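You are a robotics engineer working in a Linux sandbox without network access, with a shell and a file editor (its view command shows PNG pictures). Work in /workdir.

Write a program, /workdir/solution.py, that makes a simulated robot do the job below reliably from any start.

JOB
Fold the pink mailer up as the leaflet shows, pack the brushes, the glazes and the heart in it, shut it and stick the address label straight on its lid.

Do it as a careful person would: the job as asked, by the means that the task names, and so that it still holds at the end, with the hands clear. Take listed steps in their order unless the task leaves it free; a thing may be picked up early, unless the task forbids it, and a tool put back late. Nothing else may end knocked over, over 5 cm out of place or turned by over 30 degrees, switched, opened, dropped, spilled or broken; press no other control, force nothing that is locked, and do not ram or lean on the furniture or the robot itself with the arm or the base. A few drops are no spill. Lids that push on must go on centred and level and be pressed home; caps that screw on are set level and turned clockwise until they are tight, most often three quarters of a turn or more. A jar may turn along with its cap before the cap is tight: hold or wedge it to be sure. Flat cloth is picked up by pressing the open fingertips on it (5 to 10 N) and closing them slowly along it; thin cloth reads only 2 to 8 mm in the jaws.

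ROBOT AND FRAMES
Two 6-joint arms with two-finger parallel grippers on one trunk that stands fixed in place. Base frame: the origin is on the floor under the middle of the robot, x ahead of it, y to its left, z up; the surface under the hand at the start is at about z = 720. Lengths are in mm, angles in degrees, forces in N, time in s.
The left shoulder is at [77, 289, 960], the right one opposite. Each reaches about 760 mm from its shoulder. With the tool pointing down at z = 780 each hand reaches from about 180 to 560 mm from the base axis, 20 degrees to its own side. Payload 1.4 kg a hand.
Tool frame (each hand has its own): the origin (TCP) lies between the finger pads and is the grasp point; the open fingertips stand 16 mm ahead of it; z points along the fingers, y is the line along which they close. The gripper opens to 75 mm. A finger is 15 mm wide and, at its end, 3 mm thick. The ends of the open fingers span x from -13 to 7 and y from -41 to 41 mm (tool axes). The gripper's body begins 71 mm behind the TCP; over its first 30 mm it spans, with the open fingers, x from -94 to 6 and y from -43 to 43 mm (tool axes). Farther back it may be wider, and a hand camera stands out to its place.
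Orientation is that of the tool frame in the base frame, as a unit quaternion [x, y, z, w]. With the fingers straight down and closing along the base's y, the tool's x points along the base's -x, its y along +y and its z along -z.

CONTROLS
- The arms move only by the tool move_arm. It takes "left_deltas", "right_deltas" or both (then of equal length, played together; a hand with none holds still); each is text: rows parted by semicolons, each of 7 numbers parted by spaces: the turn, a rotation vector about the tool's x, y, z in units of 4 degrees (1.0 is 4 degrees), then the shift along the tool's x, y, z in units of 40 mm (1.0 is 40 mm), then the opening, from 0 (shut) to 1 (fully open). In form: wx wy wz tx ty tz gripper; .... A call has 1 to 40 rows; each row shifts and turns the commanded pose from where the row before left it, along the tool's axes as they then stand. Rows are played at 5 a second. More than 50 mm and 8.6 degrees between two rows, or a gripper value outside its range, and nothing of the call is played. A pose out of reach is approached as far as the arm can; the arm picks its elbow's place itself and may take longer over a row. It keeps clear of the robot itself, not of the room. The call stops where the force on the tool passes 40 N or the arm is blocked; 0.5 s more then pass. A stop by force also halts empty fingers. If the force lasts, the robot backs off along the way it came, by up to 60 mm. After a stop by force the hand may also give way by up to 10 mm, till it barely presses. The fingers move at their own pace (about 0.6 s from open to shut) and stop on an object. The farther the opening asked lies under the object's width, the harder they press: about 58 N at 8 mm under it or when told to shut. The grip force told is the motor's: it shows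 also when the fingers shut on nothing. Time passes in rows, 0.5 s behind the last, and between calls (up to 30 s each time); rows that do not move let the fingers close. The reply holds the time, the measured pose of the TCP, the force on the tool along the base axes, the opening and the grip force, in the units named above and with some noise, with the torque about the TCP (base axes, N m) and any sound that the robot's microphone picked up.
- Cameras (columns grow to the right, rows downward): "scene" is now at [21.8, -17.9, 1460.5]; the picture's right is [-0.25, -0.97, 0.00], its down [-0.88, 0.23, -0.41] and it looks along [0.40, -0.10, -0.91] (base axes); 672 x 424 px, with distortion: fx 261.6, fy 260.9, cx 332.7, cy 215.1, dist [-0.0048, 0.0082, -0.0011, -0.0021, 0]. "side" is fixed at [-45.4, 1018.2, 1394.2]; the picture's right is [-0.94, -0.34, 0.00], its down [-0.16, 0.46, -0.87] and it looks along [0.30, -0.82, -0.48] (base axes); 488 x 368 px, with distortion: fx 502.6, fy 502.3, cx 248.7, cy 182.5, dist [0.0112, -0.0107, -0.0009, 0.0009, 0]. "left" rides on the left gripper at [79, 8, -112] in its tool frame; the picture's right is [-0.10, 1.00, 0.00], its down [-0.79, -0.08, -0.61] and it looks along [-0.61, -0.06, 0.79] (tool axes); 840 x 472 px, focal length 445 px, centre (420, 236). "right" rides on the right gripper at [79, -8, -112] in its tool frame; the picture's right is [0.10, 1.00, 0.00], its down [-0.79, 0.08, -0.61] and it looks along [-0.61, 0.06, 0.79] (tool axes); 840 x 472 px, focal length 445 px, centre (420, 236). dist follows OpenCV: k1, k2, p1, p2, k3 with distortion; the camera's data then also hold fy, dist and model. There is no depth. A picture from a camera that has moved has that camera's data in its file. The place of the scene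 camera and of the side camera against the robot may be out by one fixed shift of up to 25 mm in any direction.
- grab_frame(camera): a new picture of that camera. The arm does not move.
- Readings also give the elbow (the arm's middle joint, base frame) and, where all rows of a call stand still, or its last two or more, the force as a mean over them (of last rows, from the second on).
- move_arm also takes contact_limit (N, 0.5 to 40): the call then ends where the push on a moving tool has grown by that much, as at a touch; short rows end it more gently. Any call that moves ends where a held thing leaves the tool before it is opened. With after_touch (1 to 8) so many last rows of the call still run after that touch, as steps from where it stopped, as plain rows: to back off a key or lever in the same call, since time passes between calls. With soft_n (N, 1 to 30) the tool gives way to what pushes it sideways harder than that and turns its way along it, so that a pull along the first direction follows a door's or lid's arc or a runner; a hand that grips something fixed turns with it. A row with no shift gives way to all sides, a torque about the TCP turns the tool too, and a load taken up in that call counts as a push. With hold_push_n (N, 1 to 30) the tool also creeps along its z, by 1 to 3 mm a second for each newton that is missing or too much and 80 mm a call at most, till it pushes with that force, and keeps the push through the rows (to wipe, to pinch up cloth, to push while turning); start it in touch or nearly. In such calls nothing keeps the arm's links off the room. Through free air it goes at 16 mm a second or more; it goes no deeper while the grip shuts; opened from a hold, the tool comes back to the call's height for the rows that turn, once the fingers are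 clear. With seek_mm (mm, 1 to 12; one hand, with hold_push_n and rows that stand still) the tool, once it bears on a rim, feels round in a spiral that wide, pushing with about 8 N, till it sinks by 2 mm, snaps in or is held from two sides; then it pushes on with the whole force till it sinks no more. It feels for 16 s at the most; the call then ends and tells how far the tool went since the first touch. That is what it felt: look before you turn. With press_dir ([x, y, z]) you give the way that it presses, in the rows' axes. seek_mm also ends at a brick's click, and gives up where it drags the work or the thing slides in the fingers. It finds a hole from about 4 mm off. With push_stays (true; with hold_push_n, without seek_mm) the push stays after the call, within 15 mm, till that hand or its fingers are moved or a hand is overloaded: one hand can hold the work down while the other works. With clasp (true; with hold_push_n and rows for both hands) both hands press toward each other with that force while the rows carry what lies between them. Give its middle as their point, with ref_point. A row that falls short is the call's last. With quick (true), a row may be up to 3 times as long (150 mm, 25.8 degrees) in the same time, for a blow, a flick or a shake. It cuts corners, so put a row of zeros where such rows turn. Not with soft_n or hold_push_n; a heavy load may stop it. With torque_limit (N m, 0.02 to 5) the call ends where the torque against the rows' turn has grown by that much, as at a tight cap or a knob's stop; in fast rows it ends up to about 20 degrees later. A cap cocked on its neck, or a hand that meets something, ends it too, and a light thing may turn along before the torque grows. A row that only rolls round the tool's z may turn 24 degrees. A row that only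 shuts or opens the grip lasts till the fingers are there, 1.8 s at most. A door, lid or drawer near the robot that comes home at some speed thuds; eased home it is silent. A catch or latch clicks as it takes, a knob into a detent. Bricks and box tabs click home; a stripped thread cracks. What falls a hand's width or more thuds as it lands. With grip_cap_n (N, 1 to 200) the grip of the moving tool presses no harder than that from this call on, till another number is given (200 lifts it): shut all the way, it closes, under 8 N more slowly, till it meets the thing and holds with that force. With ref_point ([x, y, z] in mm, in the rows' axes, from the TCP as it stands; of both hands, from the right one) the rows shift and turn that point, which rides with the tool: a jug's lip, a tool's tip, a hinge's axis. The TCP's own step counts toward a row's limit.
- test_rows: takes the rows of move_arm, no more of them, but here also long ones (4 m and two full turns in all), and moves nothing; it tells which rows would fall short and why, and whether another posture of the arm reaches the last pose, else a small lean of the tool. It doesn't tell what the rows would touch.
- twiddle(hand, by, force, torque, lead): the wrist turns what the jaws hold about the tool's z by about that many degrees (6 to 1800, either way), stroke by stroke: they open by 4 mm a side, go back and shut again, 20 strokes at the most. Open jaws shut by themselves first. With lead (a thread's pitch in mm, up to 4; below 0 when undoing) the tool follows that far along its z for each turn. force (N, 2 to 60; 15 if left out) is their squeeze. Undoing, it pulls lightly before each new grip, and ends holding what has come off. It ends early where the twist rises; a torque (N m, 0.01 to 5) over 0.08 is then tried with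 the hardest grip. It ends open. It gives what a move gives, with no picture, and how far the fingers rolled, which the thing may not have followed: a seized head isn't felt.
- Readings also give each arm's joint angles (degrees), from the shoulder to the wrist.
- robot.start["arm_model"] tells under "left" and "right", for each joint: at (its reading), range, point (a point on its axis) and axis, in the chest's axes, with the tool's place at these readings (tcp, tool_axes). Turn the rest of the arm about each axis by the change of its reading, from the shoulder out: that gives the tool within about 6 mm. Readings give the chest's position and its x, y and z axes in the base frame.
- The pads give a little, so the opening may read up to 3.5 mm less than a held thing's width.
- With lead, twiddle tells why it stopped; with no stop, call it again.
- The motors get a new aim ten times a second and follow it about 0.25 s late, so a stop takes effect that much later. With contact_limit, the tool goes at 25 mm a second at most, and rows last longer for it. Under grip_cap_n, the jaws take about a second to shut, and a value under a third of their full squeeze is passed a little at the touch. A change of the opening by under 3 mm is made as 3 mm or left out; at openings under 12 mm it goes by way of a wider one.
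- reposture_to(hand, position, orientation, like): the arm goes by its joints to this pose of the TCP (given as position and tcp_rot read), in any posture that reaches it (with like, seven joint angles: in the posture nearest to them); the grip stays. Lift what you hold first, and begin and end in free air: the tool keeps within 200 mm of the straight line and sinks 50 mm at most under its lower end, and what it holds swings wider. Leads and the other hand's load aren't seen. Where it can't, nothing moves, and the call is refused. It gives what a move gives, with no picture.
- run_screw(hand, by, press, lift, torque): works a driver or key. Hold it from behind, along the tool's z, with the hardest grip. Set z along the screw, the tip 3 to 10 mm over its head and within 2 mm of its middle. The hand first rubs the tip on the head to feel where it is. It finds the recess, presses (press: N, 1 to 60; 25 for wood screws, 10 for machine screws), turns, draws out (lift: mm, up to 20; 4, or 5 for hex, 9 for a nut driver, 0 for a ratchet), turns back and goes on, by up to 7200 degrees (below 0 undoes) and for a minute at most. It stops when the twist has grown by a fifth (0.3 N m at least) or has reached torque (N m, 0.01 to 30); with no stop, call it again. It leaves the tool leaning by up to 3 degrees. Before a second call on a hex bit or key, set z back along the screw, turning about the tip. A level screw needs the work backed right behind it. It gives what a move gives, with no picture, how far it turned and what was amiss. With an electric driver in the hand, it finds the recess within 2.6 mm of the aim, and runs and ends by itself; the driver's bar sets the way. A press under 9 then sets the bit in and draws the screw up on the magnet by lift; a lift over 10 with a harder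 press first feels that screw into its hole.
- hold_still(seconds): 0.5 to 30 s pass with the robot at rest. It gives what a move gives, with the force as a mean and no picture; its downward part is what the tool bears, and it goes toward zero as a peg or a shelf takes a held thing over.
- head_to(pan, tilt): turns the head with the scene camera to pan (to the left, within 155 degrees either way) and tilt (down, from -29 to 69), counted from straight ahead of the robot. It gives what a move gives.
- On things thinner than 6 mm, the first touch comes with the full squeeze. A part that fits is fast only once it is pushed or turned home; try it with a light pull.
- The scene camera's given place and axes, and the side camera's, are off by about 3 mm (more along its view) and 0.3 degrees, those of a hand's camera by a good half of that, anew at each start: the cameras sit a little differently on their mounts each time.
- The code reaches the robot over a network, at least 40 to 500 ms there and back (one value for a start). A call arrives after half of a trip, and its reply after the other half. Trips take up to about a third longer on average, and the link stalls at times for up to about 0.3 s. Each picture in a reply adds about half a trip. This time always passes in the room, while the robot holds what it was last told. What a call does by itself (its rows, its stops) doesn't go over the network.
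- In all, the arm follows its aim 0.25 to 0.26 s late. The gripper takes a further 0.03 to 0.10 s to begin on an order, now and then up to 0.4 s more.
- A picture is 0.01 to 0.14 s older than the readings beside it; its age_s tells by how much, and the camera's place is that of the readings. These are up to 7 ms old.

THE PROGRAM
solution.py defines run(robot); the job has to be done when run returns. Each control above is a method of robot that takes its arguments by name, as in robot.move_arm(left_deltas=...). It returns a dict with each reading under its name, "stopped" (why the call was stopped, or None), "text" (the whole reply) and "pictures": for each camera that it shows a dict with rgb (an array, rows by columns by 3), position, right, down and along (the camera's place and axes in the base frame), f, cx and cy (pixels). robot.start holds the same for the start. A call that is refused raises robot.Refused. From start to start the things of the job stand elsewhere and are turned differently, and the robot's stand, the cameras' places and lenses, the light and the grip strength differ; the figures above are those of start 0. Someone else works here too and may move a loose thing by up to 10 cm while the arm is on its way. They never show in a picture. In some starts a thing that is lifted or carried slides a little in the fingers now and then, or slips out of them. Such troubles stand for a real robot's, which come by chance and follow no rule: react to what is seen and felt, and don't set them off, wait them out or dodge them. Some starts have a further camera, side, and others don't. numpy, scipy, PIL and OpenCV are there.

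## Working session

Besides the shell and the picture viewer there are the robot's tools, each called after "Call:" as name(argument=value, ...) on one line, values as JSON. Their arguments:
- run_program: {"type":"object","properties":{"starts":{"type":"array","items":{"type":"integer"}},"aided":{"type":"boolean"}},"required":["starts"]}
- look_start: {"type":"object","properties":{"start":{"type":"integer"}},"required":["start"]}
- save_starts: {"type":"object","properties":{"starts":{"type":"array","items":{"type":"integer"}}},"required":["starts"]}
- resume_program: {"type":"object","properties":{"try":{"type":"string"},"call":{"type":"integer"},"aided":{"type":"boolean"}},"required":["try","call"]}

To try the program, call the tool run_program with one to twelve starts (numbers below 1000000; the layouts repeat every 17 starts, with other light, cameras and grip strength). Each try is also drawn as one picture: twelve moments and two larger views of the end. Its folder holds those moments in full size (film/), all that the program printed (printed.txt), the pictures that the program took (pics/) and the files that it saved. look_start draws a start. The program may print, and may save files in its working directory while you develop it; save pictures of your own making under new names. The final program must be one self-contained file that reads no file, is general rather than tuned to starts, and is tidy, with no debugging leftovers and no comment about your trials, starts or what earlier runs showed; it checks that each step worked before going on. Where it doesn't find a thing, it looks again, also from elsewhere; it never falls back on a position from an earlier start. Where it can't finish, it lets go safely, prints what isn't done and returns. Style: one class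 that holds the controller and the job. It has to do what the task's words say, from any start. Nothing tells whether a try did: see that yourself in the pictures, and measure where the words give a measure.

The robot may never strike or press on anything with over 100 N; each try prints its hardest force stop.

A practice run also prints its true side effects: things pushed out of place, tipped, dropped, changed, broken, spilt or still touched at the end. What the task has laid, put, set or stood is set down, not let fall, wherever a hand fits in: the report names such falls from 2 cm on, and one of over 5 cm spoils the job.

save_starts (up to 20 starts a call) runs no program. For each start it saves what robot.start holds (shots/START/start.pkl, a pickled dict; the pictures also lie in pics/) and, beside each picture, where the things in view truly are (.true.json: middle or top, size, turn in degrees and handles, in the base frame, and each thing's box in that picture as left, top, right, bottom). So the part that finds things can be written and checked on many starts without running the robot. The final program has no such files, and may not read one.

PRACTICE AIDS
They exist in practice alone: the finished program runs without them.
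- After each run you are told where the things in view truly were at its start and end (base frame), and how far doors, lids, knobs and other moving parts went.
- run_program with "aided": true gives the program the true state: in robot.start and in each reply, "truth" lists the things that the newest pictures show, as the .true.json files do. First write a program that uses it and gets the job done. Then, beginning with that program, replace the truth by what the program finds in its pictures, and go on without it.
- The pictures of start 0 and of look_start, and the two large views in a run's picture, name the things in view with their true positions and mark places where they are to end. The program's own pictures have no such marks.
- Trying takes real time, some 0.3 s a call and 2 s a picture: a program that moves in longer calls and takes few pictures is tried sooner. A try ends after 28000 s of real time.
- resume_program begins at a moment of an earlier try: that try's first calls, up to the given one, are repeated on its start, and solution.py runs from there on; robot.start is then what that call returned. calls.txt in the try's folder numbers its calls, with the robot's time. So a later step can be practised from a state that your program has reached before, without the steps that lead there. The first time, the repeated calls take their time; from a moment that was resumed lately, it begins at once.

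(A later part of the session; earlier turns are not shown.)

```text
truly, at the start (base frame, mm): pink mailer middle [225.0, 38.0, 721.0], turned -92.0 degrees; brushes middle [341.0, 430.0, 738.0], turned -91.0 degrees; pink mailer inside top [228.0, 38.0, 723.0], turned -92.0 degrees; glazes middle [266.0, 429.0, 739.0], turned -86.0 degrees; heart middle [191.0, 407.0, 738.0], turned -95.0 degrees; address label middle [285.0, -314.0, 795.0], turned -108.0 degrees; goods board middle [266.0, 429.0, 725.0], turned -89.0 degrees; pink mailer back wall middle [315.0, 34.0, 721.0], turned to -0.0 degrees (shut 90.0, open 0.0); pink mailer right back ear middle [308.0, -87.0, 721.0], turned to -0.0 degrees (shut 90.0, open 0.0); pink mailer lid middle [404.0, 30.0, 721.0], turned to 0.0 degrees (shut 90.0, open 0.0); pink mailer left back ear middle [319.0, 155.0, 721.0], turned to 0.0 degrees (shut 90.0, open 0.0); pink mailer right outer wall middle [219.0, -92.0, 721.0], turned to -0.0 degrees (shut 90.0, open 0.0); pink mailer front wall middle [134.0, 42.0, 721.0], turned to 0.0 degrees (shut 90.0, open 0.0); pink mailer left outer wall middle [230.0, 168.0, 721.0], turned to -0.0 degrees (shut 90.0, open 0.0); pink mailer right lid wing middle [400.0, -80.0, 721.0], turned to 0.0 degrees (shut 90.0, open 0.0); pink mailer right wall top middle [217.0, -126.0, 721.0], turned to 0.0 degrees (shut 90.0, open 0.0)
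truly, at the end (base frame, mm): pink mailer middle [417.0, -33.0, 721.0], turned -91.0 degrees; brushes middle [460.0, -32.0, 731.0], turned 89.0 degrees; pink mailer inside top [421.0, -33.0, 723.0], turned -91.0 degrees; glazes middle [433.0, -32.0, 732.0], turned 89.0 degrees; heart middle [191.0, 407.0, 738.0], turned -95.0 degrees; address label middle [415.0, -55.0, 784.0], turned -89.0 degrees; goods board middle [266.0, 429.0, 725.0], turned -89.0 degrees; label feeder middle [328.0, -328.0, 757.0], turned -108.0 degrees; pink mailer right wall top middle [416.0, -128.0, 785.0], turned to 87.2 degrees (shut 90.0, open 0.0); pink mailer right front ear middle [383.0, -127.0, 752.0], turned to 89.9 degrees (shut 90.0, open 0.0); pink mailer right outer wall middle [416.0, -131.0, 753.0], turned to 89.6 degrees (shut 90.0, open 0.0); pink mailer right inner wall middle [416.0, -124.0, 754.0], turned to 92.2 degrees (shut 90.0, open 0.0); pink mailer right lid wing middle [417.0, -119.0, 759.0], turned to 91.3 degrees (shut 90.0, open 0.0); pink mailer right back ear middle [448.0, -128.0, 751.0], turned to 90.0 degrees (shut 90.0, open 0.0)
truly, parts that move: pink mailer back wall turns from 90 (shut) to 0 (open) degrees: -0 at the start, -0.2 to 91.2 on the way, 91.2 at the end; pink mailer right back ear turns from 90 (shut) to 0 (open) degrees: -0 at the start, -0 to 172 on the way, 90 at the end; pink mailer lid turns from 90 (shut) to 0 (open) degrees: 0 at the start, -61 to 91.1 on the way, 91.1 at the end; pink mailer left back ear turns from 90 (shut) to 0 (open) degrees: 0 at the start, 0 to 172 on the way, 89.5 at the end; pink mailer right outer wall turns from 90 (shut) to 0 (open) degrees: -0 at the start, -0.1 to 91.4 on the way, 89.6 at the end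; pink mailer front wall turns from 90 (shut) to 0 (open) degrees: 0 at the start, 0 to 139.8 on the way, 89.2 at the end; pink mailer left outer wall turns from 90 (shut) to 0 (open) degrees: -0 at the start, -0.1 to 90.5 on the way, 89.6 at the end; pink mailer right lid wing turns from 90 (shut) to 0 (open) degrees: 0 at the start, 0 to 156.2 on the way, 91.3 at the end
done (np.float64(4.086676153656095), np.float64(1.4999999999999993))

start 73: the program ran to its end; ended at 1892 s after 785 calls; force stops 0; side effects: none; picture: runs/083_start73/film.png
truly, at the start (base frame, mm): pink mailer middle [440.0, -172.0, 721.0], turned -94.0 degrees; brushes middle [573.0, 357.0, 738.0], turned 55.0 degrees; pink mailer inside top [444.0, -172.0, 723.0], turned -94.0 degrees; glazes middle [636.0, 316.0, 739.0], turned 60.0 degrees; heart middle [711.0, 291.0, 738.0], turned 51.0 degrees; address label middle [547.0, -490.0, 795.0], turned -121.0 degrees; pink mailer front wall middle [350.0, -165.0, 721.0], turned to 0.0 degrees (shut 90.0, open 0.0); pink mailer left front ear middle [360.0, -44.0, 721.0], turned to -0.0 degrees (shut 90.0, open 0.0); pink mailer left outer wall middle [449.0, -42.0, 721.0], turned to -0.0 degrees (shut 90.0, open 0.0); pink mailer left wall top middle [452.0, -7.0, 721.0], turned to -0.0 degrees (shut 90.0, open 0.0); pink mailer right front ear middle [342.0, -286.0, 721.0], turned to -0.0 degrees (shut 90.0, open 0.0); pink mailer left inner wall middle [454.0, 27.0, 721.0], turned to 0.0 degrees (shut 90.0, open 0.0); pink mailer right outer wall middle [431.0, -301.0, 721.0], turned to -0.0 degrees (shut 90.0, open 0.0); pink mailer back wall middle [530.0, -178.0, 721.0], turned to -0.0 degrees (shut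 90.0, open 0.0); pink mailer left back ear middle [537.0, -57.0, 721.0], turned to 0.0 degrees (shut 90.0, open 0.0); pink mailer right wall top middle [428.0, -336.0, 721.0], turned to 0.0 degrees (shut 90.0, open 0.0)
truly, at the end (base frame, mm): pink mailer middle [421.0, -28.0, 721.0], turned -88.0 degrees; brushes middle [464.0, -22.0, 731.0], turned -88.0 degrees; pink mailer inside top [425.0, -28.0, 723.0], turned -88.0 degrees; glazes middle [437.0, -23.0, 732.0], turned -88.0 degrees; heart middle [403.0, -32.0, 741.0], turned 90.0 degrees; address label middle [425.0, -50.0, 784.0], turned -88.0 degrees; label feeder middle [585.0, -513.0, 757.0], turned -121.0 degrees; pink mailer right wall top middle [424.0, -124.0, 785.0], turned to 84.5 degrees (shut 90.0, open 0.0); pink mailer right front ear middle [391.0, -124.0, 752.0], turned to 89.7 degrees (shut 90.0, open 0.0); pink mailer right outer wall middle [424.0, -127.0, 753.0], turned to 89.6 degrees (shut 90.0, open 0.0); pink mailer right inner wall middle [424.0, -120.0, 754.0], turned to 94.9 degrees (shut 90.0, open 0.0); pink mailer right lid wing middle [424.0, -115.0, 759.0], turned to 91.4 degrees (shut 90.0, open 0.0)
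truly, parts that move: pink mailer front wall turns from 90 (shut) to 0 (open) degrees: 0 at the start, 0 to 138.3 on the way, 89.2 at the end; pink mailer left front ear turns from 90 (shut) to 0 (open) degrees: -0 at the start, -5.3 to 162.4 on the way, 89.5 at the end; pink mailer left outer wall turns from 90 (shut) to 0 (open) degrees: -0 at the start, -0.1 to 92.1 on the way, 89.6 at the end; pink mailer left wall top turns from 90 (shut) to 0 (open) degrees: -0 at the start, -4.5 to 81.9 on the way, 81.6 at the end; pink mailer right front ear turns from 90 (shut) to 0 (open) degrees: -0 at the start, -5.3 to 162 on the way, 89.7 at the end; pink mailer left inner wall turns from 90 (shut) to 0 (open) degrees: 0 at the start, 0 to 110 on the way, 97.7 at the end; pink mailer right outer wall turns from 90 (shut) to 0 (open) degrees: -0 at the start, -0.1 to 90.6 on the way, 89.6 at the end; pink mailer back wall turns from 90 (shut) to 0 (open) degrees: -0 at the start, -0.2 to 91.2 on the way, 91.2 at the end
done (np.float64(4.141683924521392), np.float64(0.5))

start 69: the program ran to its end; ended at 1632 s after 732 calls; force stops 0; side effects: none; picture: runs/083_start69/film.png
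truly, at the start (base frame, mm): pink mailer middle [447.0, -172.0, 721.0], turned -75.0 degrees; brushes middle [489.0, 202.0, 738.0], turned 85.0 degrees; pink mailer inside top [451.0, -171.0, 723.0], turned -75.0 degrees; glazes middle [564.0, 199.0, 739.0], turned 90.0 degrees; heart middle [641.0, 215.0, 738.0], turned 81.0 degrees; address label middle [478.0, -503.0, 795.0], turned -128.0 degrees; pink mailer front wall middle [360.0, -195.0, 721.0], turned to 0.0 degrees (shut 90.0, open 0.0); pink mailer right front ear middle [393.0, -312.0, 721.0], turned to -0.0 degrees (shut 90.0, open 0.0); pink mailer left front ear middle [330.0, -78.0, 721.0], turned to -0.0 degrees (shut 90.0, open 0.0); pink mailer right outer wall middle [481.0, -297.0, 721.0], turned to -0.0 degrees (shut 90.0, open 0.0); pink mailer left outer wall middle [414.0, -46.0, 721.0], turned to -0.0 degrees (shut 90.0, open 0.0); pink mailer right wall top middle [490.0, -331.0, 721.0], turned to -0.0 degrees (shut 90.0, open 0.0); pink mailer left wall top middle [405.0, -13.0, 721.0], turned to -0.0 degrees (shut 90.0, open 0.0); pink mailer back wall middle [535.0, -148.0, 721.0], turned to -0.0 degrees (shut 90.0, open 0.0); pink mailer right inner wall middle [499.0, -364.0, 721.0], turned to 0.0 degrees (shut 90.0, open 0.0); pink mailer right back ear middle [565.0, -266.0, 721.0], turned to -0.0 degrees (shut 90.0, open 0.0)
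truly, at the end (base frame, mm): pink mailer middle [423.0, -57.0, 721.0], turned -89.0 degrees; brushes middle [466.0, -56.0, 731.0], turned 91.0 degrees; pink mailer inside top [427.0, -57.0, 723.0], turned -89.0 degrees; glazes middle [439.0, -53.0, 732.0], turned 91.0 degrees; heart middle [401.0, -57.0, 731.0], turned 90.0 degrees; address label middle [422.0, -83.0, 784.0], turned -88.0 degrees; label feeder middle [514.0, -530.0, 757.0], turned -128.0 degrees; pink mailer right wall top middle [424.0, -152.0, 784.0], turned to 90.5 degrees (shut 90.0, open 0.0); pink mailer right front ear middle [391.0, -152.0, 752.0], turned to 89.9 degrees (shut 90.0, open 0.0); pink mailer right outer wall middle [425.0, -156.0, 753.0], turned to 89.6 degrees (shut 90.0, open 0.0); pink mailer right inner wall middle [424.0, -148.0, 753.0], turned to 88.8 degrees (shut 90.0, open 0.0); pink mailer right lid wing middle [425.0, -143.0, 759.0], turned to 92.1 degrees (shut 90.0, open 0.0); pink mailer right back ear middle [457.0, -152.0, 751.0], turned to 90.0 degrees (shut 90.0, open 0.0)
truly, parts that move: pink mailer front wall turns from 90 (shut) to 0 (open) degrees: 0 at the start, 0 to 136.7 on the way, 89.3 at the end; pink mailer right front ear turns from 90 (shut) to 0 (open) degrees: -0 at the start, -2.8 to 162.2 on the way, 89.9 at the end; pink mailer left front ear turns from 90 (shut) to 0 (open) degrees: -0 at the start, -2.8 to 158.1 on the way, 89.5 at the end; pink mailer right outer wall turns from 90 (shut) to 0 (open) degrees: -0 at the start, -0.1 to 90.5 on the way, 89.6 at the end; pink mailer left outer wall turns from 90 (shut) to 0 (open) degrees: -0 at the start, -0 to 92.3 on the way, 89.6 at the end; pink mailer right wall top turns from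 90 (shut) to 0 (open) degrees: -0 at the start, -0.3 to 97.9 on the way, 90.5 at the end; pink mailer left wall top turns from 90 (shut) to 0 (open) degrees: -0 at the start, -4.5 to 86.4 on the way, 86 at the end; pink mailer back wall turns from 90 (shut) to 0 (open) degrees: -0 at the start, -0.3 to 91.2 on the way, 91.1 at the end
done (np.float64(4.651042442247811), np.float64(0.5000000000000001))

start 66: the program ran to its end; ended at 221 s after 94 calls; force stops 0; side effects: none; picture: runs/083_start66/film.png
truly, at the start (base frame, mm): pink mailer middle [378.0, 41.0, 721.0], turned -65.0 degrees; brushes middle [618.0, 430.0, 738.0], turned -110.0 degrees; pink mailer inside top [382.0, 43.0, 723.0], turned -65.0 degrees; glazes middle [547.0, 453.0, 739.0], turned -105.0 degrees; heart middle [469.0, 458.0, 738.0], turned -114.0 degrees; address label middle [410.0, -370.0, 795.0], turned -60.0 degrees; pink mailer front wall middle [296.0, 4.0, 721.0], turned to 0.0 degrees (shut 90.0, open 0.0); pink mailer left front ear middle [247.0, 114.0, 721.0], turned to -0.0 degrees (shut 90.0, open 0.0); pink mailer right front ear middle [347.0, -106.0, 721.0], turned to -0.0 degrees (shut 90.0, open 0.0); pink mailer left outer wall middle [324.0, 159.0, 721.0], turned to -0.0 degrees (shut 90.0, open 0.0); pink mailer right outer wall middle [432.0, -77.0, 721.0], turned to -0.0 degrees (shut 90.0, open 0.0); pink mailer left wall top middle [309.0, 191.0, 721.0], turned to -0.0 degrees (shut 90.0, open 0.0); pink mailer right wall top middle [447.0, -109.0, 721.0], turned to -0.0 degrees (shut 90.0, open 0.0); pink mailer back wall middle [460.0, 79.0, 721.0], turned to -0.0 degrees (shut 90.0, open 0.0); pink mailer left inner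 wall middle [295.0, 222.0, 721.0], turned to 0.0 degrees (shut 90.0, open 0.0); pink mailer right inner wall middle [461.0, -140.0, 721.0], turned to 0.0 degrees (shut 90.0, open 0.0)
truly, at the end (base frame, mm): pink mailer middle [381.0, 35.0, 722.0], turned -65.0 degrees; brushes middle [618.0, 430.0, 738.0], turned -110.0 degrees; pink mailer inside top [384.0, 36.0, 723.0], turned -65.0 degrees; glazes middle [547.0, 453.0, 739.0], turned -105.0 degrees; heart middle [469.0, 458.0, 738.0], turned -114.0 degrees; address label middle [410.0, -370.0, 795.0], turned -60.0 degrees; label feeder middle [449.0, -347.0, 757.0], turned -60.0 degrees; goods board middle [547.0, 453.0, 725.0], turned -108.0 degrees; pink mailer left inner wall middle [297.0, 216.0, 722.0], turned to -0.0 degrees (shut 90.0, open 0.0); pink mailer left wall top middle [312.0, 185.0, 722.0], turned to -0.0 degrees (shut 90.0, open 0.0); pink mailer left back ear middle [412.0, 180.0, 731.0], turned to 21.8 degrees (shut 90.0, open 0.0); pink mailer left outer wall middle [326.0, 153.0, 722.0], turned to 0.0 degrees (shut 90.0, open 0.0); pink mailer left lid wing middle [498.0, 210.0, 722.0], turned to 0.1 degrees (shut 90.0, open 0.0); pink mailer right front ear middle [350.0, -113.0, 722.0], turned to 0.0 degrees (shut 90.0, open 0.0); pink mailer left front ear middle [249.0, 108.0, 722.0], turned to 0.0 degrees (shut 90.0, open 0.0)
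truly, parts that move: pink mailer front wall turns from 90 (shut) to 0 (open) degrees: 0 at the start, 0 to 0 on the way, -0 at the end; pink mailer left front ear turns from 90 (shut) to 0 (open) degrees: -0 at the start, -0 to -0 on the way, 0 at the end; pink mailer right front ear turns from 90 (shut) to 0 (open) degrees: -0 at the start, -0 to -0 on the way, 0 at the end; pink mailer left outer wall turns from 90 (shut) to 0 (open) degrees: -0 at the start, -0 to -0 on the way, 0 at the end; pink mailer right outer wall turns from 90 (shut) to 0 (open) degrees: -0 at the start, -0 to -0 on the way, -0 at the end; pink mailer left wall top turns from 90 (shut) to 0 (open) degrees: -0 at the start, -0 to -0 on the way, -0 at the end; pink mailer right wall top turns from 90 (shut) to 0 (open) degrees: -0 at the start, -0 to -0 on the way, -0 at the end; pink mailer back wall turns from 90 (shut) to 0 (open) degrees: -0 at the start, -0 to -0 on the way, -0 at the end
FAILED bending the back ear by 80 degrees did not work

start 61: the program ran to its end; ended at 1806 s after 726 calls; force stops 0; side effects: none; picture: runs/083_start61/film.png
truly, at the start (base frame, mm): pink mailer middle [324.0, -223.0, 721.0], turned -97.0 degrees; brushes middle [441.0, 305.0, 738.0], turned -53.0 degrees; pink mailer inside top [328.0, -224.0, 723.0], turned -97.0 degrees; glazes middle [383.0, 258.0, 739.0], turned -48.0 degrees; heart middle [337.0, 194.0, 738.0], turned -57.0 degrees; address label middle [380.0, -516.0, 795.0], turned -86.0 degrees; pink mailer front wall middle [235.0, -212.0, 721.0], turned to 0.0 degrees (shut 90.0, open 0.0); pink mailer left inner wall middle [349.0, -26.0, 721.0], turned to 0.0 degrees (shut 90.0, open 0.0);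 pink mailer left front ear middle [251.0, -92.0, 721.0], turned to -0.0 degrees (shut 90.0, open 0.0); pink mailer left wall top middle [345.0, -60.0, 721.0], turned to -0.0 degrees (shut 90.0, open 0.0); pink mailer left outer wall middle [340.0, -94.0, 721.0], turned to -0.0 degrees (shut 90.0, open 0.0); pink mailer back wall middle [414.0, -235.0, 721.0], turned to -0.0 degrees (shut 90.0, open 0.0); pink mailer right front ear middle [221.0, -333.0, 721.0], turned to -0.0 degrees (shut 90.0, open 0.0); pink mailer left back ear middle [428.0, -114.0, 721.0], turned to 0.0 degrees (shut 90.0, open 0.0); pink mailer right outer wall middle [308.0, -352.0, 721.0], turned to -0.0 degrees (shut 90.0, open 0.0); goods board middle [383.0, 258.0, 725.0], turned -51.0 degrees
truly, at the end (base frame, mm): pink mailer middle [414.0, -29.0, 721.0], turned -90.0 degrees; brushes middle [457.0, -30.0, 731.0], turned -90.0 degrees; pink mailer inside top [418.0, -29.0, 723.0], turned -90.0 degrees; glazes middle [430.0, -29.0, 732.0], turned -90.0 degrees; heart middle [393.0, -30.0, 731.0], turned -90.0 degrees; address label middle [410.0, -53.0, 784.0], turned -90.0 degrees; label feeder middle [425.0, -513.0, 757.0], turned -86.0 degrees; goods board middle [383.0, 258.0, 725.0], turned -51.0 degrees; pink mailer right wall top middle [413.0, -124.0, 784.0], turned to 90.7 degrees (shut 90.0, open 0.0); pink mailer right front ear middle [380.0, -124.0, 752.0], turned to 89.7 degrees (shut 90.0, open 0.0); pink mailer right outer wall middle [413.0, -127.0, 753.0], turned to 89.6 degrees (shut 90.0, open 0.0); pink mailer right inner wall middle [413.0, -120.0, 753.0], turned to 88.6 degrees (shut 90.0, open 0.0); pink mailer right lid wing middle [414.0, -115.0, 759.0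], turned to 92.7 degrees (shut 90.0, open 0.0); pink mailer right back ear middle [445.0, -124.0, 751.0], turned to 89.9 degrees (shut 90.0, open 0.0); order tray middle [680.0, 680.0, 915.0], turned -90.0 degrees
truly, parts that move: pink mailer front wall turns from 90 (shut) to 0 (open) degrees: 0 at the start, 0 to 138 on the way, 89.2 at the end; pink mailer left inner wall turns from 90 (shut) to 0 (open) degrees: 0 at the start, 0 to 112 on the way, 89.4 at the end; pink mailer left front ear turns from 90 (shut) to 0 (open) degrees: -0 at the start, -4.8 to 162.3 on the way, 89.5 at the end; pink mailer left wall top turns from 90 (shut) to 0 (open) degrees: -0 at the start, -4.5 to 90.4 on the way, 89.9 at the end; pink mailer left outer wall turns from 90 (shut) to 0 (open) degrees: -0 at the start, -0.1 to 92 on the way, 89.6 at the end; pink mailer back wall turns from 90 (shut) to 0 (open) degrees: -0 at the start, -0.2 to 91.2 on the way, 91.2 at the end; pink mailer right front ear turns from 90 (shut) to 0 (open) degrees: -0 at the start, -4.8 to 161.9 on the way, 89.7 at the end; pink mailer left back ear turns from 90 (shut) to 0 (open) degrees: 0 at the start, 0 to 172 on the way, 89.5 at the end
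done (np.float64(6.06223884752222), np.float64(0.4999999999999999))

start 64: the program ran to its end; ended at 1849 s after 768 calls; force stops 0; side effects: none; picture: runs/083_start64/film.png
truly, at the start (base frame, mm): pink mailer middle [331.0, -160.0, 721.0], turned -80.0 degrees; brushes middle [413.0, 155.0, 738.0], turned -143.0 degrees; pink mailer inside top [335.0, -160.0, 723.0], turned -80.0 degrees; glazes middle [366.0, 213.0, 739.0], turned -138.0 degrees; heart middle [303.0, 260.0, 738.0], turned -147.0 degrees; address label middle [354.0, -551.0, 795.0], turned -90.0 degrees; pink mailer right outer wall middle [354.0, -288.0, 721.0], turned to -0.0 degrees (shut 90.0, open 0.0); pink mailer front wall middle [242.0, -176.0, 721.0], turned to 0.0 degrees (shut 90.0, open 0.0); pink mailer right front ear middle [264.0, -295.0, 721.0], turned to -0.0 degrees (shut 90.0, open 0.0); pink mailer right wall top middle [360.0, -323.0, 721.0], turned to -0.0 degrees (shut 90.0, open 0.0); pink mailer left inner wall middle [296.0, 36.0, 721.0], turned to 0.0 degrees (shut 90.0, open 0.0); pink mailer right back ear middle [440.0, -264.0, 721.0], turned to 0.0 degrees (shut 90.0, open 0.0); pink mailer back wall middle [420.0, -144.0, 721.0], turned to -0.0 degrees (shut 90.0, open 0.0); pink mailer left wall top middle [302.0, 2.0, 721.0], turned to -0.0 degrees (shut 90.0, open 0.0); pink mailer right inner wall middle [366.0, -356.0, 721.0], turned to 0.0 degrees (shut 90.0, open 0.0); pink mailer left outer wall middle [308.0, -32.0, 721.0], turned to -0.0 degrees (shut 90.0, open 0.0)
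truly, at the end (base frame, mm): pink mailer middle [415.0, -47.0, 721.0], turned -88.0 degrees; brushes middle [458.0, -47.0, 731.0], turned 92.0 degrees; pink mailer inside top [419.0, -47.0, 723.0], turned -88.0 degrees; glazes middle [431.0, -44.0, 732.0], turned 92.0 degrees; heart middle [393.0, -50.0, 731.0], turned -89.0 degrees; address label middle [413.0, -69.0, 784.0], turned -88.0 degrees; label feeder middle [399.0, -551.0, 757.0], turned -90.0 degrees; goods board middle [366.0, 213.0, 725.0], turned -141.0 degrees; pink mailer right wall top middle [417.0, -142.0, 784.0], turned to 90.8 degrees (shut 90.0, open 0.0); pink mailer right front ear middle [384.0, -143.0, 752.0], turned to 89.8 degrees (shut 90.0, open 0.0); pink mailer right outer wall middle [417.0, -145.0, 753.0], turned to 89.6 degrees (shut 90.0, open 0.0); pink mailer right inner wall middle [417.0, -138.0, 753.0], turned to 88.5 degrees (shut 90.0, open 0.0); pink mailer right lid wing middle [418.0, -134.0, 759.0], turned to 89.4 degrees (shut 90.0, open 0.0); pink mailer right back ear middle [449.0, -141.0, 751.0], turned to 90.0 degrees (shut 90.0, open 0.0); order tray middle [680.0, 680.0, 915.0], turned -90.0 degrees
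truly, parts that move: pink mailer right outer wall turns from 90 (shut) to 0 (open) degrees: -0 at the start, -0.3 to 92.1 on the way, 89.6 at the end; pink mailer front wall turns from 90 (shut) to 0 (open) degrees: 0 at the start, 0 to 138.9 on the way, 89.2 at the end; pink mailer right front ear turns from 90 (shut) to 0 (open) degrees: -0 at the start, -6.1 to 160.8 on the way, 89.8 at the end; pink mailer right wall top turns from 90 (shut) to 0 (open) degrees: -0 at the start, -4.4 to 91.1 on the way, 90.8 at the end; pink mailer left inner wall turns from 90 (shut) to 0 (open) degrees: 0 at the start, 0 to 134 on the way, 90.3 at the end; pink mailer right back ear turns from 90 (shut) to 0 (open) degrees: 0 at the start, 0 to 172 on the way, 90 at the end; pink mailer back wall turns from 90 (shut) to 0 (open) degrees: -0 at the start, -0.1 to 91.2 on the way, 91.2 at the end; pink mailer left wall top turns from 90 (shut) to 0 (open) degrees: -0 at the start, -1.5 to 89.7 on the way, 89.1 at the end
done (np.float64(5.177677382480457), np.float64(0.4999999999999999))

start 57: the program ran to its end; ended at 1887 s after 773 calls; force stops 1, the hardest at 76 N; side effects: none; picture: runs/083_start57/film.png
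truly, at the start (base frame, mm): pink mailer middle [389.0, -146.0, 721.0], turned -160.0 degrees; brushes middle [417.0, 277.0, 738.0], turned -109.0 degrees; pink mailer inside top [391.0, -150.0, 723.0], turned -160.0 degrees; glazes middle [345.0, 299.0, 739.0], turned -104.0 degrees; heart middle [267.0, 301.0, 738.0], turned -113.0 degrees; address label middle [388.0, -496.0, 795.0], turned -112.0 degrees; pink mailer front wall middle [358.0, -61.0, 721.0], turned to 0.0 degrees (shut 90.0, open 0.0); pink mailer right front ear middle [245.0, -104.0, 721.0], turned to -0.0 degrees (shut 90.0, open 0.0); pink mailer right outer wall middle [267.0, -190.0, 721.0], turned to -0.0 degrees (shut 90.0, open 0.0); pink mailer right wall top middle [234.0, -202.0, 721.0], turned to -0.0 degrees (shut 90.0, open 0.0); pink mailer right inner wall middle [202.0, -214.0, 721.0], turned to -0.0 degrees (shut 90.0, open 0.0); pink mailer back wall middle [420.0, -231.0, 721.0], turned to -0.0 degrees (shut 90.0, open 0.0); pink mailer right back ear middle [306.0, -271.0, 721.0], turned to 0.0 degrees (shut 90.0, open 0.0); pink mailer left front ear middle [473.0, -21.0, 721.0], turned to -0.0 degrees (shut 90.0, open 0.0); goods board middle [345.0, 299.0, 725.0], turned -107.0 degrees; pink mailer left outer wall middle [511.0, -101.0, 721.0], turned to -0.0 degrees (shut 90.0, open 0.0)
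truly, at the end (base frame, mm): pink mailer middle [423.0, -66.0, 721.0], turned -91.0 degrees; brushes middle [466.0, -64.0, 731.0], turned 89.0 degrees; pink mailer inside top [427.0, -66.0, 723.0], turned -91.0 degrees; glazes middle [439.0, -67.0, 732.0], turned 89.0 degrees; heart middle [402.0, -67.0, 731.0], turned 88.0 degrees; address label middle [422.0, -89.0, 784.0], turned -91.0 degrees; label feeder middle [430.0, -513.0, 757.0], turned -112.0 degrees; goods board middle [345.0, 299.0, 725.0], turned -107.0 degrees; pink mailer right wall top middle [422.0, -161.0, 784.0], turned to 90.6 degrees (shut 90.0, open 0.0); pink mailer right front ear middle [389.0, -160.0, 752.0], turned to 89.5 degrees (shut 90.0, open 0.0); pink mailer right outer wall middle [422.0, -164.0, 753.0], turned to 89.6 degrees (shut 90.0, open 0.0); pink mailer right inner wall middle [422.0, -157.0, 753.0], turned to 88.7 degrees (shut 90.0, open 0.0); pink mailer right lid wing middle [422.0, -153.0, 759.0], turned to 90.8 degrees (shut 90.0, open 0.0); pink mailer right back ear middle [454.0, -161.0, 751.0], turned to 89.5 degrees (shut 90.0, open 0.0)
truly, parts that move: pink mailer front wall turns from 90 (shut) to 0 (open) degrees: 0 at the start, 0 to 137.6 on the way, 89.2 at the end; pink mailer right front ear turns from 90 (shut) to 0 (open) degrees: -0 at the start, -4.2 to 161.3 on the way, 89.5 at the end; pink mailer right outer wall turns from 90 (shut) to 0 (open) degrees: -0 at the start, -0.8 to 90.5 on the way, 89.6 at the end; pink mailer right wall top turns from 90 (shut) to 0 (open) degrees: -0 at the start, -0.2 to 90.9 on the way, 90.6 at the end; pink mailer right inner wall turns from 90 (shut) to 0 (open) degrees: -0 at the start, -0 to 106.7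 on the way, 88.7 at the end; pink mailer back wall turns from 90 (shut) to 0 (open) degrees: -0 at the start, -0 to 91.2 on the way, 91.1 at the end; pink mailer right back ear turns from 90 (shut) to 0 (open) degrees: 0 at the start, 0 to 172 on the way, 89.5 at the end; pink mailer left front ear turns from 90 (shut) to 0 (open) degrees: -0 at the start, -4.2 to 160.5 on the way, 89.5 at the end
done (np.float64(3.472753411407744), np.float64(0.4999999999999997))

start 67: the program ran to its end; ended at 1927 s after 815 calls; force stops 1, the hardest at 59 N; side effects: none; picture: runs/083_start67/film.png
truly, at the start (base frame, mm): pink mailer middle [450.0, -142.0, 721.0], turned -107.0 degrees; brushes middle [433.0, 203.0, 738.0], turned 123.0 degrees; pink mailer inside top [454.0, -143.0, 723.0], turned -107.0 degrees; glazes middle [494.0, 247.0, 739.0], turned 128.0 degrees; heart middle [544.0, 307.0, 738.0], turned 119.0 degrees; address label middle [414.0, -475.0, 795.0], turned -96.0 degrees; pink mailer front wall middle [364.0, -115.0, 721.0], turned to 0.0 degrees (shut 90.0, open 0.0); pink mailer right front ear middle [329.0, -231.0, 721.0], turned to -0.0 degrees (shut 90.0, open 0.0); pink mailer right outer wall middle [412.0, -266.0, 721.0], turned to -0.0 degrees (shut 90.0, open 0.0); pink mailer right wall top middle [401.0, -299.0, 721.0], turned to -0.0 degrees (shut 90.0, open 0.0); pink mailer right inner wall middle [391.0, -332.0, 721.0], turned to 0.0 degrees (shut 90.0, open 0.0); pink mailer left front ear middle [401.0, 0.0, 721.0], turned to -0.0 degrees (shut 90.0, open 0.0); pink mailer back wall middle [537.0, -169.0, 721.0], turned to -0.0 degrees (shut 90.0, open 0.0); pink mailer right back ear middle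 [499.0, -284.0, 721.0], turned to 0.0 degrees (shut 90.0, open 0.0); pink mailer left outer wall middle [489.0, -18.0, 721.0], turned to -0.0 degrees (shut 90.0, open 0.0); pink mailer left wall top middle [499.0, 15.0, 721.0], turned to -0.0 degrees (shut 90.0, open 0.0)
truly, at the end (base frame, mm): pink mailer middle [438.0, -10.0, 721.0], turned -94.0 degrees; brushes middle [480.0, -17.0, 731.0], turned 85.0 degrees; pink mailer inside top [442.0, -11.0, 723.0], turned -94.0 degrees; glazes middle [454.0, -12.0, 732.0], turned 85.0 degrees; heart middle [415.0, -8.0, 740.0], turned 86.0 degrees; address label middle [437.0, -34.0, 784.0], turned -93.0 degrees; label feeder middle [458.0, -480.0, 757.0], turned -96.0 degrees; goods board middle [494.0, 247.0, 725.0], turned 125.0 degrees; pink mailer right wall top middle [431.0, -105.0, 784.0], turned to 92.6 degrees (shut 90.0, open 0.0); pink mailer right front ear middle [398.0, -103.0, 752.0], turned to 89.5 degrees (shut 90.0, open 0.0)
truly, parts that move: pink mailer front wall turns from 90 (shut) to 0 (open) degrees: 0 at the start, 0 to 138.4 on the way, 89.2 at the end; pink mailer right front ear turns from 90 (shut) to 0 (open) degrees: -0 at the start, -5.4 to 161.6 on the way, 89.5 at the end; pink mailer right outer wall turns from 90 (shut) to 0 (open) degrees: -0 at the start, -0.1 to 90.5 on the way, 89.6 at the end; pink mailer right wall top turns from 90 (shut) to 0 (open) degrees: -0 at the start, -0.3 to 93 on the way, 92.6 at the end; pink mailer right inner wall turns from 90 (shut) to 0 (open) degrees: 0 at the start, 0 to 107.3 on the way, 86.7 at the end; pink mailer left front ear turns from 90 (shut) to 0 (open) degrees: -0 at the start, -5.4 to 160.8 on the way, 89.5 at the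 end; pink mailer back wall turns from 90 (shut) to 0 (open) degrees: -0 at the start, -0.1 to 91.2 on the way, 91.2 at the end; pink mailer right back ear turns from 90 (shut) to 0 (open) degrees: 0 at the start, 0 to 172 on the way, 89.6 at the end
done (np.float64(1.3163669002764498), np.float64(1.2568583202265573e-18))

start 65: the program ran to its end; ended at 1717 s after 754 calls; force stops 1, the hardest at 118 N; side effects: none; picture: runs/083_start65/film.png
truly, at the start (base frame, mm): pink mailer middle [369.0, -155.0, 721.0], turned -112.0 degrees; brushes middle [449.0, 214.0, 738.0], turned -159.0 degrees; pink mailer inside top [372.0, -157.0, 723.0], turned -112.0 degrees; glazes middle [420.0, 283.0, 739.0], turned -154.0 degrees; heart middle [373.0, 345.0, 738.0], turned -163.0 degrees; address label middle [439.0, -459.0, 795.0], turned -124.0 degrees; pink mailer front wall middle [285.0, -122.0, 721.0], turned to 0.0 degrees (shut 90.0, open 0.0); pink mailer right outer wall middle [321.0, -276.0, 721.0], turned to -0.0 degrees (shut 90.0, open 0.0); pink mailer back wall middle [453.0, -189.0, 721.0], turned to -0.0 degrees (shut 90.0, open 0.0); pink mailer right front ear middle [241.0, -235.0, 721.0], turned to -0.0 degrees (shut 90.0, open 0.0); goods board middle [420.0, 283.0, 725.0], turned -157.0 degrees; pink mailer right back ear middle [407.0, -301.0, 721.0], turned to 0.0 degrees (shut 90.0, open 0.0); pink mailer right wall top middle [308.0, -308.0, 721.0], turned to -0.0 degrees (shut 90.0, open 0.0); pink mailer left outer wall middle [417.0, -34.0, 721.0], turned to -0.0 degrees (shut 90.0, open 0.0); pink mailer right inner wall middle [295.0, -340.0, 721.0], turned to 0.0 degrees (shut 90.0, open 0.0);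 pink mailer left inner wall middle [442.0, 30.0, 721.0], turned to 0.0 degrees (shut 90.0, open 0.0)
truly, at the end (base frame, mm): pink mailer middle [426.0, -29.0, 721.0], turned -97.0 degrees; brushes middle [469.0, -37.0, 731.0], turned 83.0 degrees; pink mailer inside top [430.0, -30.0, 723.0], turned -97.0 degrees; glazes middle [443.0, -27.0, 732.0], turned 83.0 degrees; heart middle [405.0, -27.0, 731.0], turned -96.0 degrees; address label middle [424.0, -54.0, 784.0], turned -96.0 degrees; label feeder middle [476.0, -485.0, 757.0], turned -125.0 degrees; goods board middle [420.0, 283.0, 725.0], turned -157.0 degrees; pink mailer right wall top middle [414.0, -124.0, 784.0], turned to 90.9 degrees (shut 90.0, open 0.0); pink mailer right front ear middle [381.0, -120.0, 752.0], turned to 89.5 degrees (shut 90.0, open 0.0); pink mailer right outer wall middle [414.0, -127.0, 753.0], turned to 89.6 degrees (shut 90.0, open 0.0); pink mailer right inner wall middle [415.0, -120.0, 753.0], turned to 88.4 degrees (shut 90.0, open 0.0); pink mailer right lid wing middle [416.0, -115.0, 759.0], turned to 92.1 degrees (shut 90.0, open 0.0); pink mailer right back ear middle [446.0, -128.0, 751.0], turned to 89.6 degrees (shut 90.0, open 0.0)
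truly, parts that move: pink mailer front wall turns from 90 (shut) to 0 (open) degrees: 0 at the start, 0 to 138.8 on the way, 89.2 at the end; pink mailer right outer wall turns from 90 (shut) to 0 (open) degrees: -0 at the start, -0 to 90.5 on the way, 89.6 at the end; pink mailer back wall turns from 90 (shut) to 0 (open) degrees: -0 at the start, -0 to 91.2 on the way, 91.2 at the end; pink mailer right front ear turns from 90 (shut) to 0 (open) degrees: -0 at the start, -6 to 159.7 on the way, 89.5 at the end; pink mailer right back ear turns from 90 (shut) to 0 (open) degrees: 0 at the start, 0 to 172 on the way, 89.6 at the end; pink mailer right wall top turns from 90 (shut) to 0 (open) degrees: -0 at the start, -0.7 to 97.9 on the way, 90.9 at the end; pink mailer left outer wall turns from 90 (shut) to 0 (open) degrees: -0 at the start, -0 to 91.9 on the way, 89.6 at the end; pink mailer right inner wall turns from 90 (shut) to 0 (open) degrees: 0 at the start, 0 to 109.6 on the way, 88.4 at the end
done (np.float64(2.72218205706421), np.float64(0.4999999999999997))
```

```bash
cd /workdir; cat dev/L.sh; ls runs | tail -13; for d in runs/08[3-9]_start* runs/09*_start*; do [ -f $d/log.txt ] && { echo "== $d"; grep -E "TROUBLE|STOP" $d/log.txt | cut -c1-170; }; done
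```

```text
L () 
{ 
    grep -v "track \|gauge \|rehearsed" runs/${R:-079}_start$1/log.txt | awk -v a=$2 -v b=$3 'match($0,/^(#|  !)[0-9]+/){s=substr($0,RSTART,RLENGTH); gsub(/[^0-9]/,"",s); n=s+0} n>=a&&n<=b' | cut -c1-${4:-175}
}
S(){ L $1 $2 $3 400 | grep -v "searched\|rethought\|MARK\|STEP" | sed -E 's/F8[0-9] B.*rw[0-9]+//; s/until_done.*perform:[0-9]+//' | cut -c1-${4:-170}; }
082_start45
083_start45
083_start57
083_start61
083_start64
083_start65
083_start66
083_start67
083_start68
083_start69
083_start71
083_start72
083_start73
== runs/083_start45
== runs/083_start57
  TROUBLE bending the front ear by 80 degrees an arm was stopped: out of reach move:943 play:936 drive:891 <genexpr>:891 send:920
== runs/083_start61
== runs/083_start64
  TROUBLE bending the front by 38 degrees the front does not come off the table until_done:2406 perform:1301 raise_front:1454 start_fold:1443
  TROUBLE bending the inner by 9 degrees the left arm cannot reach [366. -79. 756.] pry:1407 tip_up:1384 rock:1369 move:943 play:932
== runs/083_start65
== runs/083_start66
  TROUBLE bending the back ear by 80 degrees the mailer is not where it was until_done:2406 perform:1301 fold_back_ear:1597 start_fold:1431 approach:1316
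  TROUBLE bending the back ear by 80 degrees the mailer is not where it was until_done:2406 perform:1301 fold_back_ear:1598 approach:1316
  TROUBLE bending the back ear by 80 degrees the mailer is not where it was until_done:2406 perform:1301 fold_back_ear:1598 approach:1316
  TROUBLE bending the back ear by 80 degrees the mailer is not where it was until_done:2406 perform:1301 fold_back_ear:1598 approach:1316
  TROUBLE bending the back ear by 80 degrees the mailer is not where it was until_done:2406 perform:1301 fold_back_ear:1598 approach:1316
  TROUBLE bending the back ear by 80 degrees the mailer is not where it was until_done:2406 perform:1301 fold_back_ear:1598 approach:1316
== runs/083_start67
  TROUBLE bending the back ear by 80 degrees the left arm cannot reach [461. -23. 755.] pry:1407 tip_up:1384 rock:1369 move:943 play:932
  TROUBLE bending the wing by 80 degrees an arm was stopped: stopped in row 5 (right hand): the force on the tool passed its limit at 59 N (the readings are from after th
== runs/083_start68
  TROUBLE bending the front ear by 80 degrees an arm was stopped: out of reach move:943 play:936 drive:891 <genexpr>:891 send:920
  TROUBLE bending the front ear by 80 degrees an arm was stopped: out of reach move:943 play:936 drive:891 <genexpr>:891 send:920
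  TROUBLE bending the front ear by 80 degrees an arm was stopped: out of reach move:943 play:936 drive:891 <genexpr>:891 send:920
  TROUBLE bending the front ear by 80 degrees an arm was stopped: out of reach move:943 play:936 drive:891 <genexpr>:891 send:920
  TROUBLE bending the front ear by 80 degrees an arm was stopped: out of reach move:943 play:936 drive:891 <genexpr>:891 send:920
== runs/083_start69
== runs/083_start71
  TROUBLE bending the inner by 9 degrees the right inner does not come off the table until_done:2406 perform:1301 lift_inner_wall:1448 start_fold:1443
  TROUBLE walls the mailer did not follow fold_walls:2437 perform:1299
  TROUBLE walls the mailer is not where it was fold_walls:2437 perform:1301 roll:1823 raise_back:1747 approach:1316
  TROUBLE walls the tabs of the right wall do not click fold_walls:2437 perform:1301 roll:1853
== runs/083_start72
  TROUBLE heart there is no room for the left hand reach_for:2122 next_carry:2116 fetch_plan:2107 carry_plan:2079 choose:1062
== runs/083_start73
  TROUBLE glazes the left arm was stopped on its way stow:2480 perform:1301 pack:2194 approach:1310 go:1121
  TROUBLE glazes there is no clear way for the left hand perform:1301 pack:2194 approach:1310 go:1115 route:1106
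```

```bash
cd /workdir; for s in 65 57 67 45; do echo == $s; grep -n "  !" runs/083_start$s/log.txt | cut -c1-230; done
```

```text
== 65
191:  !311 ['stopped in row 5 (left hand): the held thing left the tool; the commanded pose is now the measured one']
197:  !319 ['heard: click, click']
231:  !373 ['stopped in row 4 (right hand): the held thing left the tool; the commanded pose is now the measured one']
234:  !377 ['stopped in row 2 (right hand): the force on the tool passed its limit at 118 N (the readings are from after the stop); the commanded pose is now the measured one']
245:  !389 ['heard: click, click']
306:  !479 ['the left forearm leant on something, up to 5 N']
307:  !480 ['the left forearm leant on something, up to 5 N']
== 57
120:  !191 ['left hand out of reach, approached as far as the arm can: row 6 (row 6: the arm would meet the other arm; short by 2.0 mm and 3.0 degrees)']
218:  !341 ['stopped in row 5 (left hand): the held thing left the tool; the commanded pose is now the measured one']
224:  !349 ['stopped in row 2 (left hand): the force on the tool passed its limit at 76 N (the readings are from after the stop); the commanded pose is now the measured one']
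235:  !361 ['heard: click, click']
273:  !421 ['heard: click, click']
== 67
136:  !227 ['stopped in row 15 (left hand): the held thing left the tool; the commanded pose is now the measured one']
268:  !416 ['heard: click, click']
298:  !464 ['stopped in row 5 (right hand): the held thing left the tool; the commanded pose is now the measured one']
303:  !471 ['heard: click, click']
319:  !493 ['the right forearm leant on something, up to 5 N']
321:  !494 ['the right forearm leant on something, up to 8 N']
322:  !495 ['the right forearm leant on something, up to 15 N', 'stopped in row 5 (right hand): the force on the tool passed its limit at 59 N (the readings are from after the stop); the commanded pose is now the measured one']
== 45
96:  !169 ['stopped in row 15 (left hand): the held thing left the tool; the commanded pose is now the measured one']
207:  !332 ['stopped in row 9 (right hand): the held thing left the tool; the commanded pose is now the measured one']
216:  !343 ['heard: click, click']
229:  !360 ['the right forearm leant on something, up to 6 N']
231:  !361 ['the right forearm leant on something, up to 7 N']
232:  !362 ['the right forearm leant on something, up to 9 N']
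247:  !382 ['stopped in row 4 (left hand): the held thing left the tool; the commanded pose is now the measured one']
251:  !388 ['stopped in row 1 (right hand): the force on the tool passed its limit at 40 N (the readings are from after the stop); the commanded pose is now the measured one']
261:  !398 ['heard: click, click']
```

```bash
cd /workdir; cat dev/c3_move.py
```

```text
    # ------------------------------------------------------------ motion

    def resync(self, hand):
        """Takes the place where the arm stands as its aim."""
        arm = self.arms[hand]
        arm.command, arm.goal, arm.aim = arm.read, self.tool(hand), arm.q.copy()
        arm.trim, arm.drag, arm.push = np.zeros(6), np.zeros(6), np.zeros(3)

    def realign(self, hand):
        """In free air a hand stands where it is told to: if it does not, a stop has shifted the commanded pose."""
        arm = self.arms[hand]
        if np.linalg.norm(apply(self.chain(hand, arm.aim)[0], [0, 0, TIP]) - apply(arm.read, [0, 0, TIP])) > 9:
            self.note('realign', hand, self.miss(hand))
            arm.command, arm.aim, arm.trim = self.chain(hand, arm.q + arm.drag * FRICTION)[0], arm.q, np.zeros(6)
            self.drive({hand: [self.joints_for(hand, arm.goal)[0]]}, pushes={hand: np.zeros(3)}, firm=False)

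    def strain(self, hand, q, push, bearing=FINGERTIP):
        """By how many degrees the joints give when a point of the hand pushes with a force."""
        T, points, axes = self.chain(hand, q)
        levers = (T[..., :3, :3] @ bearing + T[..., :3, 3])[..., None, :] - points
        return np.degrees((np.cross(levers, push) * axes).sum(-1) / 1000 / STIFFNESS)

    def command_for(self, hand, q, push):
        """The pose to command so that the joints come to q and the fingertips push with a force."""
        arm = self.arms[hand]
        arm.drag = np.clip(arm.drag + (q - arm.aim) * 4, -1, 1)
        arm.aim, arm.push = q, push
        return self.chain(hand, q + arm.trim + arm.drag * FRICTION + self.strain(hand, q, push, arm.bearing))[0]

    def drive(self, aims, grips=None, pushes=None, ramp=False, **options):
        """Leads the arms through lists of joint angles; all begin and end together. Returns whether they got there."""
        for hand, arm in self.arms.items():
            owed, arm.owed = arm.owed, np.zeros(3)
            if owed.any() and hand not in aims:     # a stop has taken the push off the hand that holds the work
                self.drive({hand: [arm.aim]}, pushes={hand: owed}, firm=False)
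        pushes = {hand: (pushes or {}).get(hand, self.arms[hand].push) for hand in aims}
        count = max(max(len(qs), int(np.linalg.norm(pushes[hand] - self.arms[hand].push) / 3.5)) for hand, qs in aims.items())
        stations = {}
        for hand, qs in aims.items():
            arm, grip = self.arms[hand], (grips or {}).get(hand, self.arms[hand].grip)
            qs = np.array([arm.aim, *qs])
            qs = np.array([np.interp(np.linspace(0, 1, count + 1), np.linspace(0, 1, len(qs)), q) for q in qs.T]).T
            stations[hand] = [
                SimpleNamespace(command=self.command_for(hand, q, push) if k else arm.command, aim=q, push=push, grip=opening)
                for k, (q, push, opening) in enumerate(zip(qs, np.linspace(arm.push, pushes[hand], count + 1),
                                                           np.linspace(arm.grip if ramp else grip, grip, count + 1)))]
            arm.grip = grip
        rows = {hand: stations[hand][:1] for hand in aims}
        for k in range(count):
            parts = max(len(between(way[k].command, way[k + 1].command, 45, 8)) for way in stations.values())
            for hand, way in stations.items():
                rows[hand] += [SimpleNamespace(**{**vars(way[k + 1]), 'command': blend(way[k].command, way[k + 1].command, share)})
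                               for share in np.arange(1, parts + 1) / parts]
        return all(self.send({hand: way[k:k + 41] for hand, way in rows.items()}, **options)
                   for k in range(0, len(rows[next(iter(aims))]) - 1, 40))

    def send(self, ways, firm=True, **options):
        """Plays one call. A stop makes the measured poses the commanded ones; a row that falls short is the call's last."""
        deltas = {}
        for hand, way in ways.items():
            steps = [(inverse(a.command) @ b.command, b.grip) for a, b in zip(way, way[1:])]
            deltas[hand + '_deltas'] = '; '.join(
                ' '.join(f'{v:.5f}' for v in (*rotvec(D[:3, :3]) / 4, *D[:3, 3] / 40, grip)) for D, grip in steps)
        self.take(self.robot.move_arm(**deltas, **options))
        text, stopped = self.reply['text'], self.reply['stopped']
        self.apart = min(self.apart + 12 * ('the other arm' in text), 66)
        short, there = re.search(r'(left|right) hand out of reach.*?row (\d+).*?short by ([\d.]+) mm', text), not stopped
        for hand, arm in self.arms.items():
            way = ways.get(hand)
            arm.command = way[-1].command if way else arm.command
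            if way and len(arm.cargo) and 'left the tool' in text:
                arm.cargo, self.fallen = NO_CARGO, True
            if stopped:
                arm.owed = arm.owed if way else arm.push
                self.resync(hand)
            elif short and way:
                a, b = way[int(short[2]) - 1:][:2]
                lacking = float(short[3]) * (hand == short[1]) / max(np.linalg.norm(difference(b.command, a.command)[:3]), 1)
                arm.command, arm.push = blend(b.command, a.command, min(lacking, 1.2)), a.push
                if np.abs(arm.aim - a.aim).max() > 2.5:
                    arm.aim, arm.goal, there = a.aim, self.offset(hand, a.aim) @ self.chain(hand, a.aim)[0], False
        if firm and not there and 'left the tool' not in text:
            raise Failed('an arm was stopped: ' + str(stopped or 'out of reach'))
        return there

    def play(self, paths, grips=None, pushes=None, step=15.0, swing=4.0, **options):
        """Leads hands straight from pose to pose."""
        aims = {}
        for hand, path in paths.items():
            goals = [self.arms[hand].goal]
            for T in path:
                goals += between(goals[-1], T, step, swing)
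            aims[hand], margins = zip(*[self.joints_for(hand, T) for T in goals[1:]])
            if min(margins) < -6:
                raise Failed(f'the {hand} arm cannot reach {goals[-1][:3, 3].round()}')
            aims[hand] = np.clip(aims[hand], *(self.arms[hand].limits + [1.5, -1.5]).T)
        for hand, path in paths.items():
            self.arms[hand].goal = path[-1]
        return self.drive(aims, grips, pushes, **options)

    def move(self, hand, *path, opening=None, push=None, **options):
        """Moves one hand. Where card that springs out of the jaws cuts the move short, it is taken up again."""
        arm = self.arms[hand]
        path, push = path or [arm.goal], np.array(arm.push if push is None else push, float)
        for _ in range(4):
            if self.play({hand: path}, None if opening is None else {hand: opening / 75}, {hand: push}, **options):
                return True
            if 'left the tool' not in self.reply['text']:
                break
            path = path[-1:]
        return False

    def miss(self, hand):
        """How far the fingertips are from their goal, in the mailer's axes."""
        return self.box()[:3, :3].T @ (apply(self.tool(hand), [0, 0, TIP]) - apply(self.arms[hand].goal, [0, 0, TIP]))

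    def settle(self, *hands, within=1.0, tries=3):
        """Takes out what friction, sag and light loads leave between the hands and their goals."""
        for _ in range(tries):
            aims = {}
            for hand in hands:
                arm = self.arms[hand]
                if np.linalg.norm(self.miss(hand)) > within:
                    arm.aim = self.joints_for(hand, arm.goal)[0]
                    short = arm.aim - arm.q
                    turned = (np.abs(short) > 0.12) & (short * arm.drag < 0)
                    arm.trim = np.clip(arm.trim + np.where(turned, 0, short), -2.5, 2.5)
                    arm.drag = np.where(turned, np.sign(short), arm.drag)
                    aims[hand] = [arm.aim]
            if not aims:
                return
            self.drive(aims)
```

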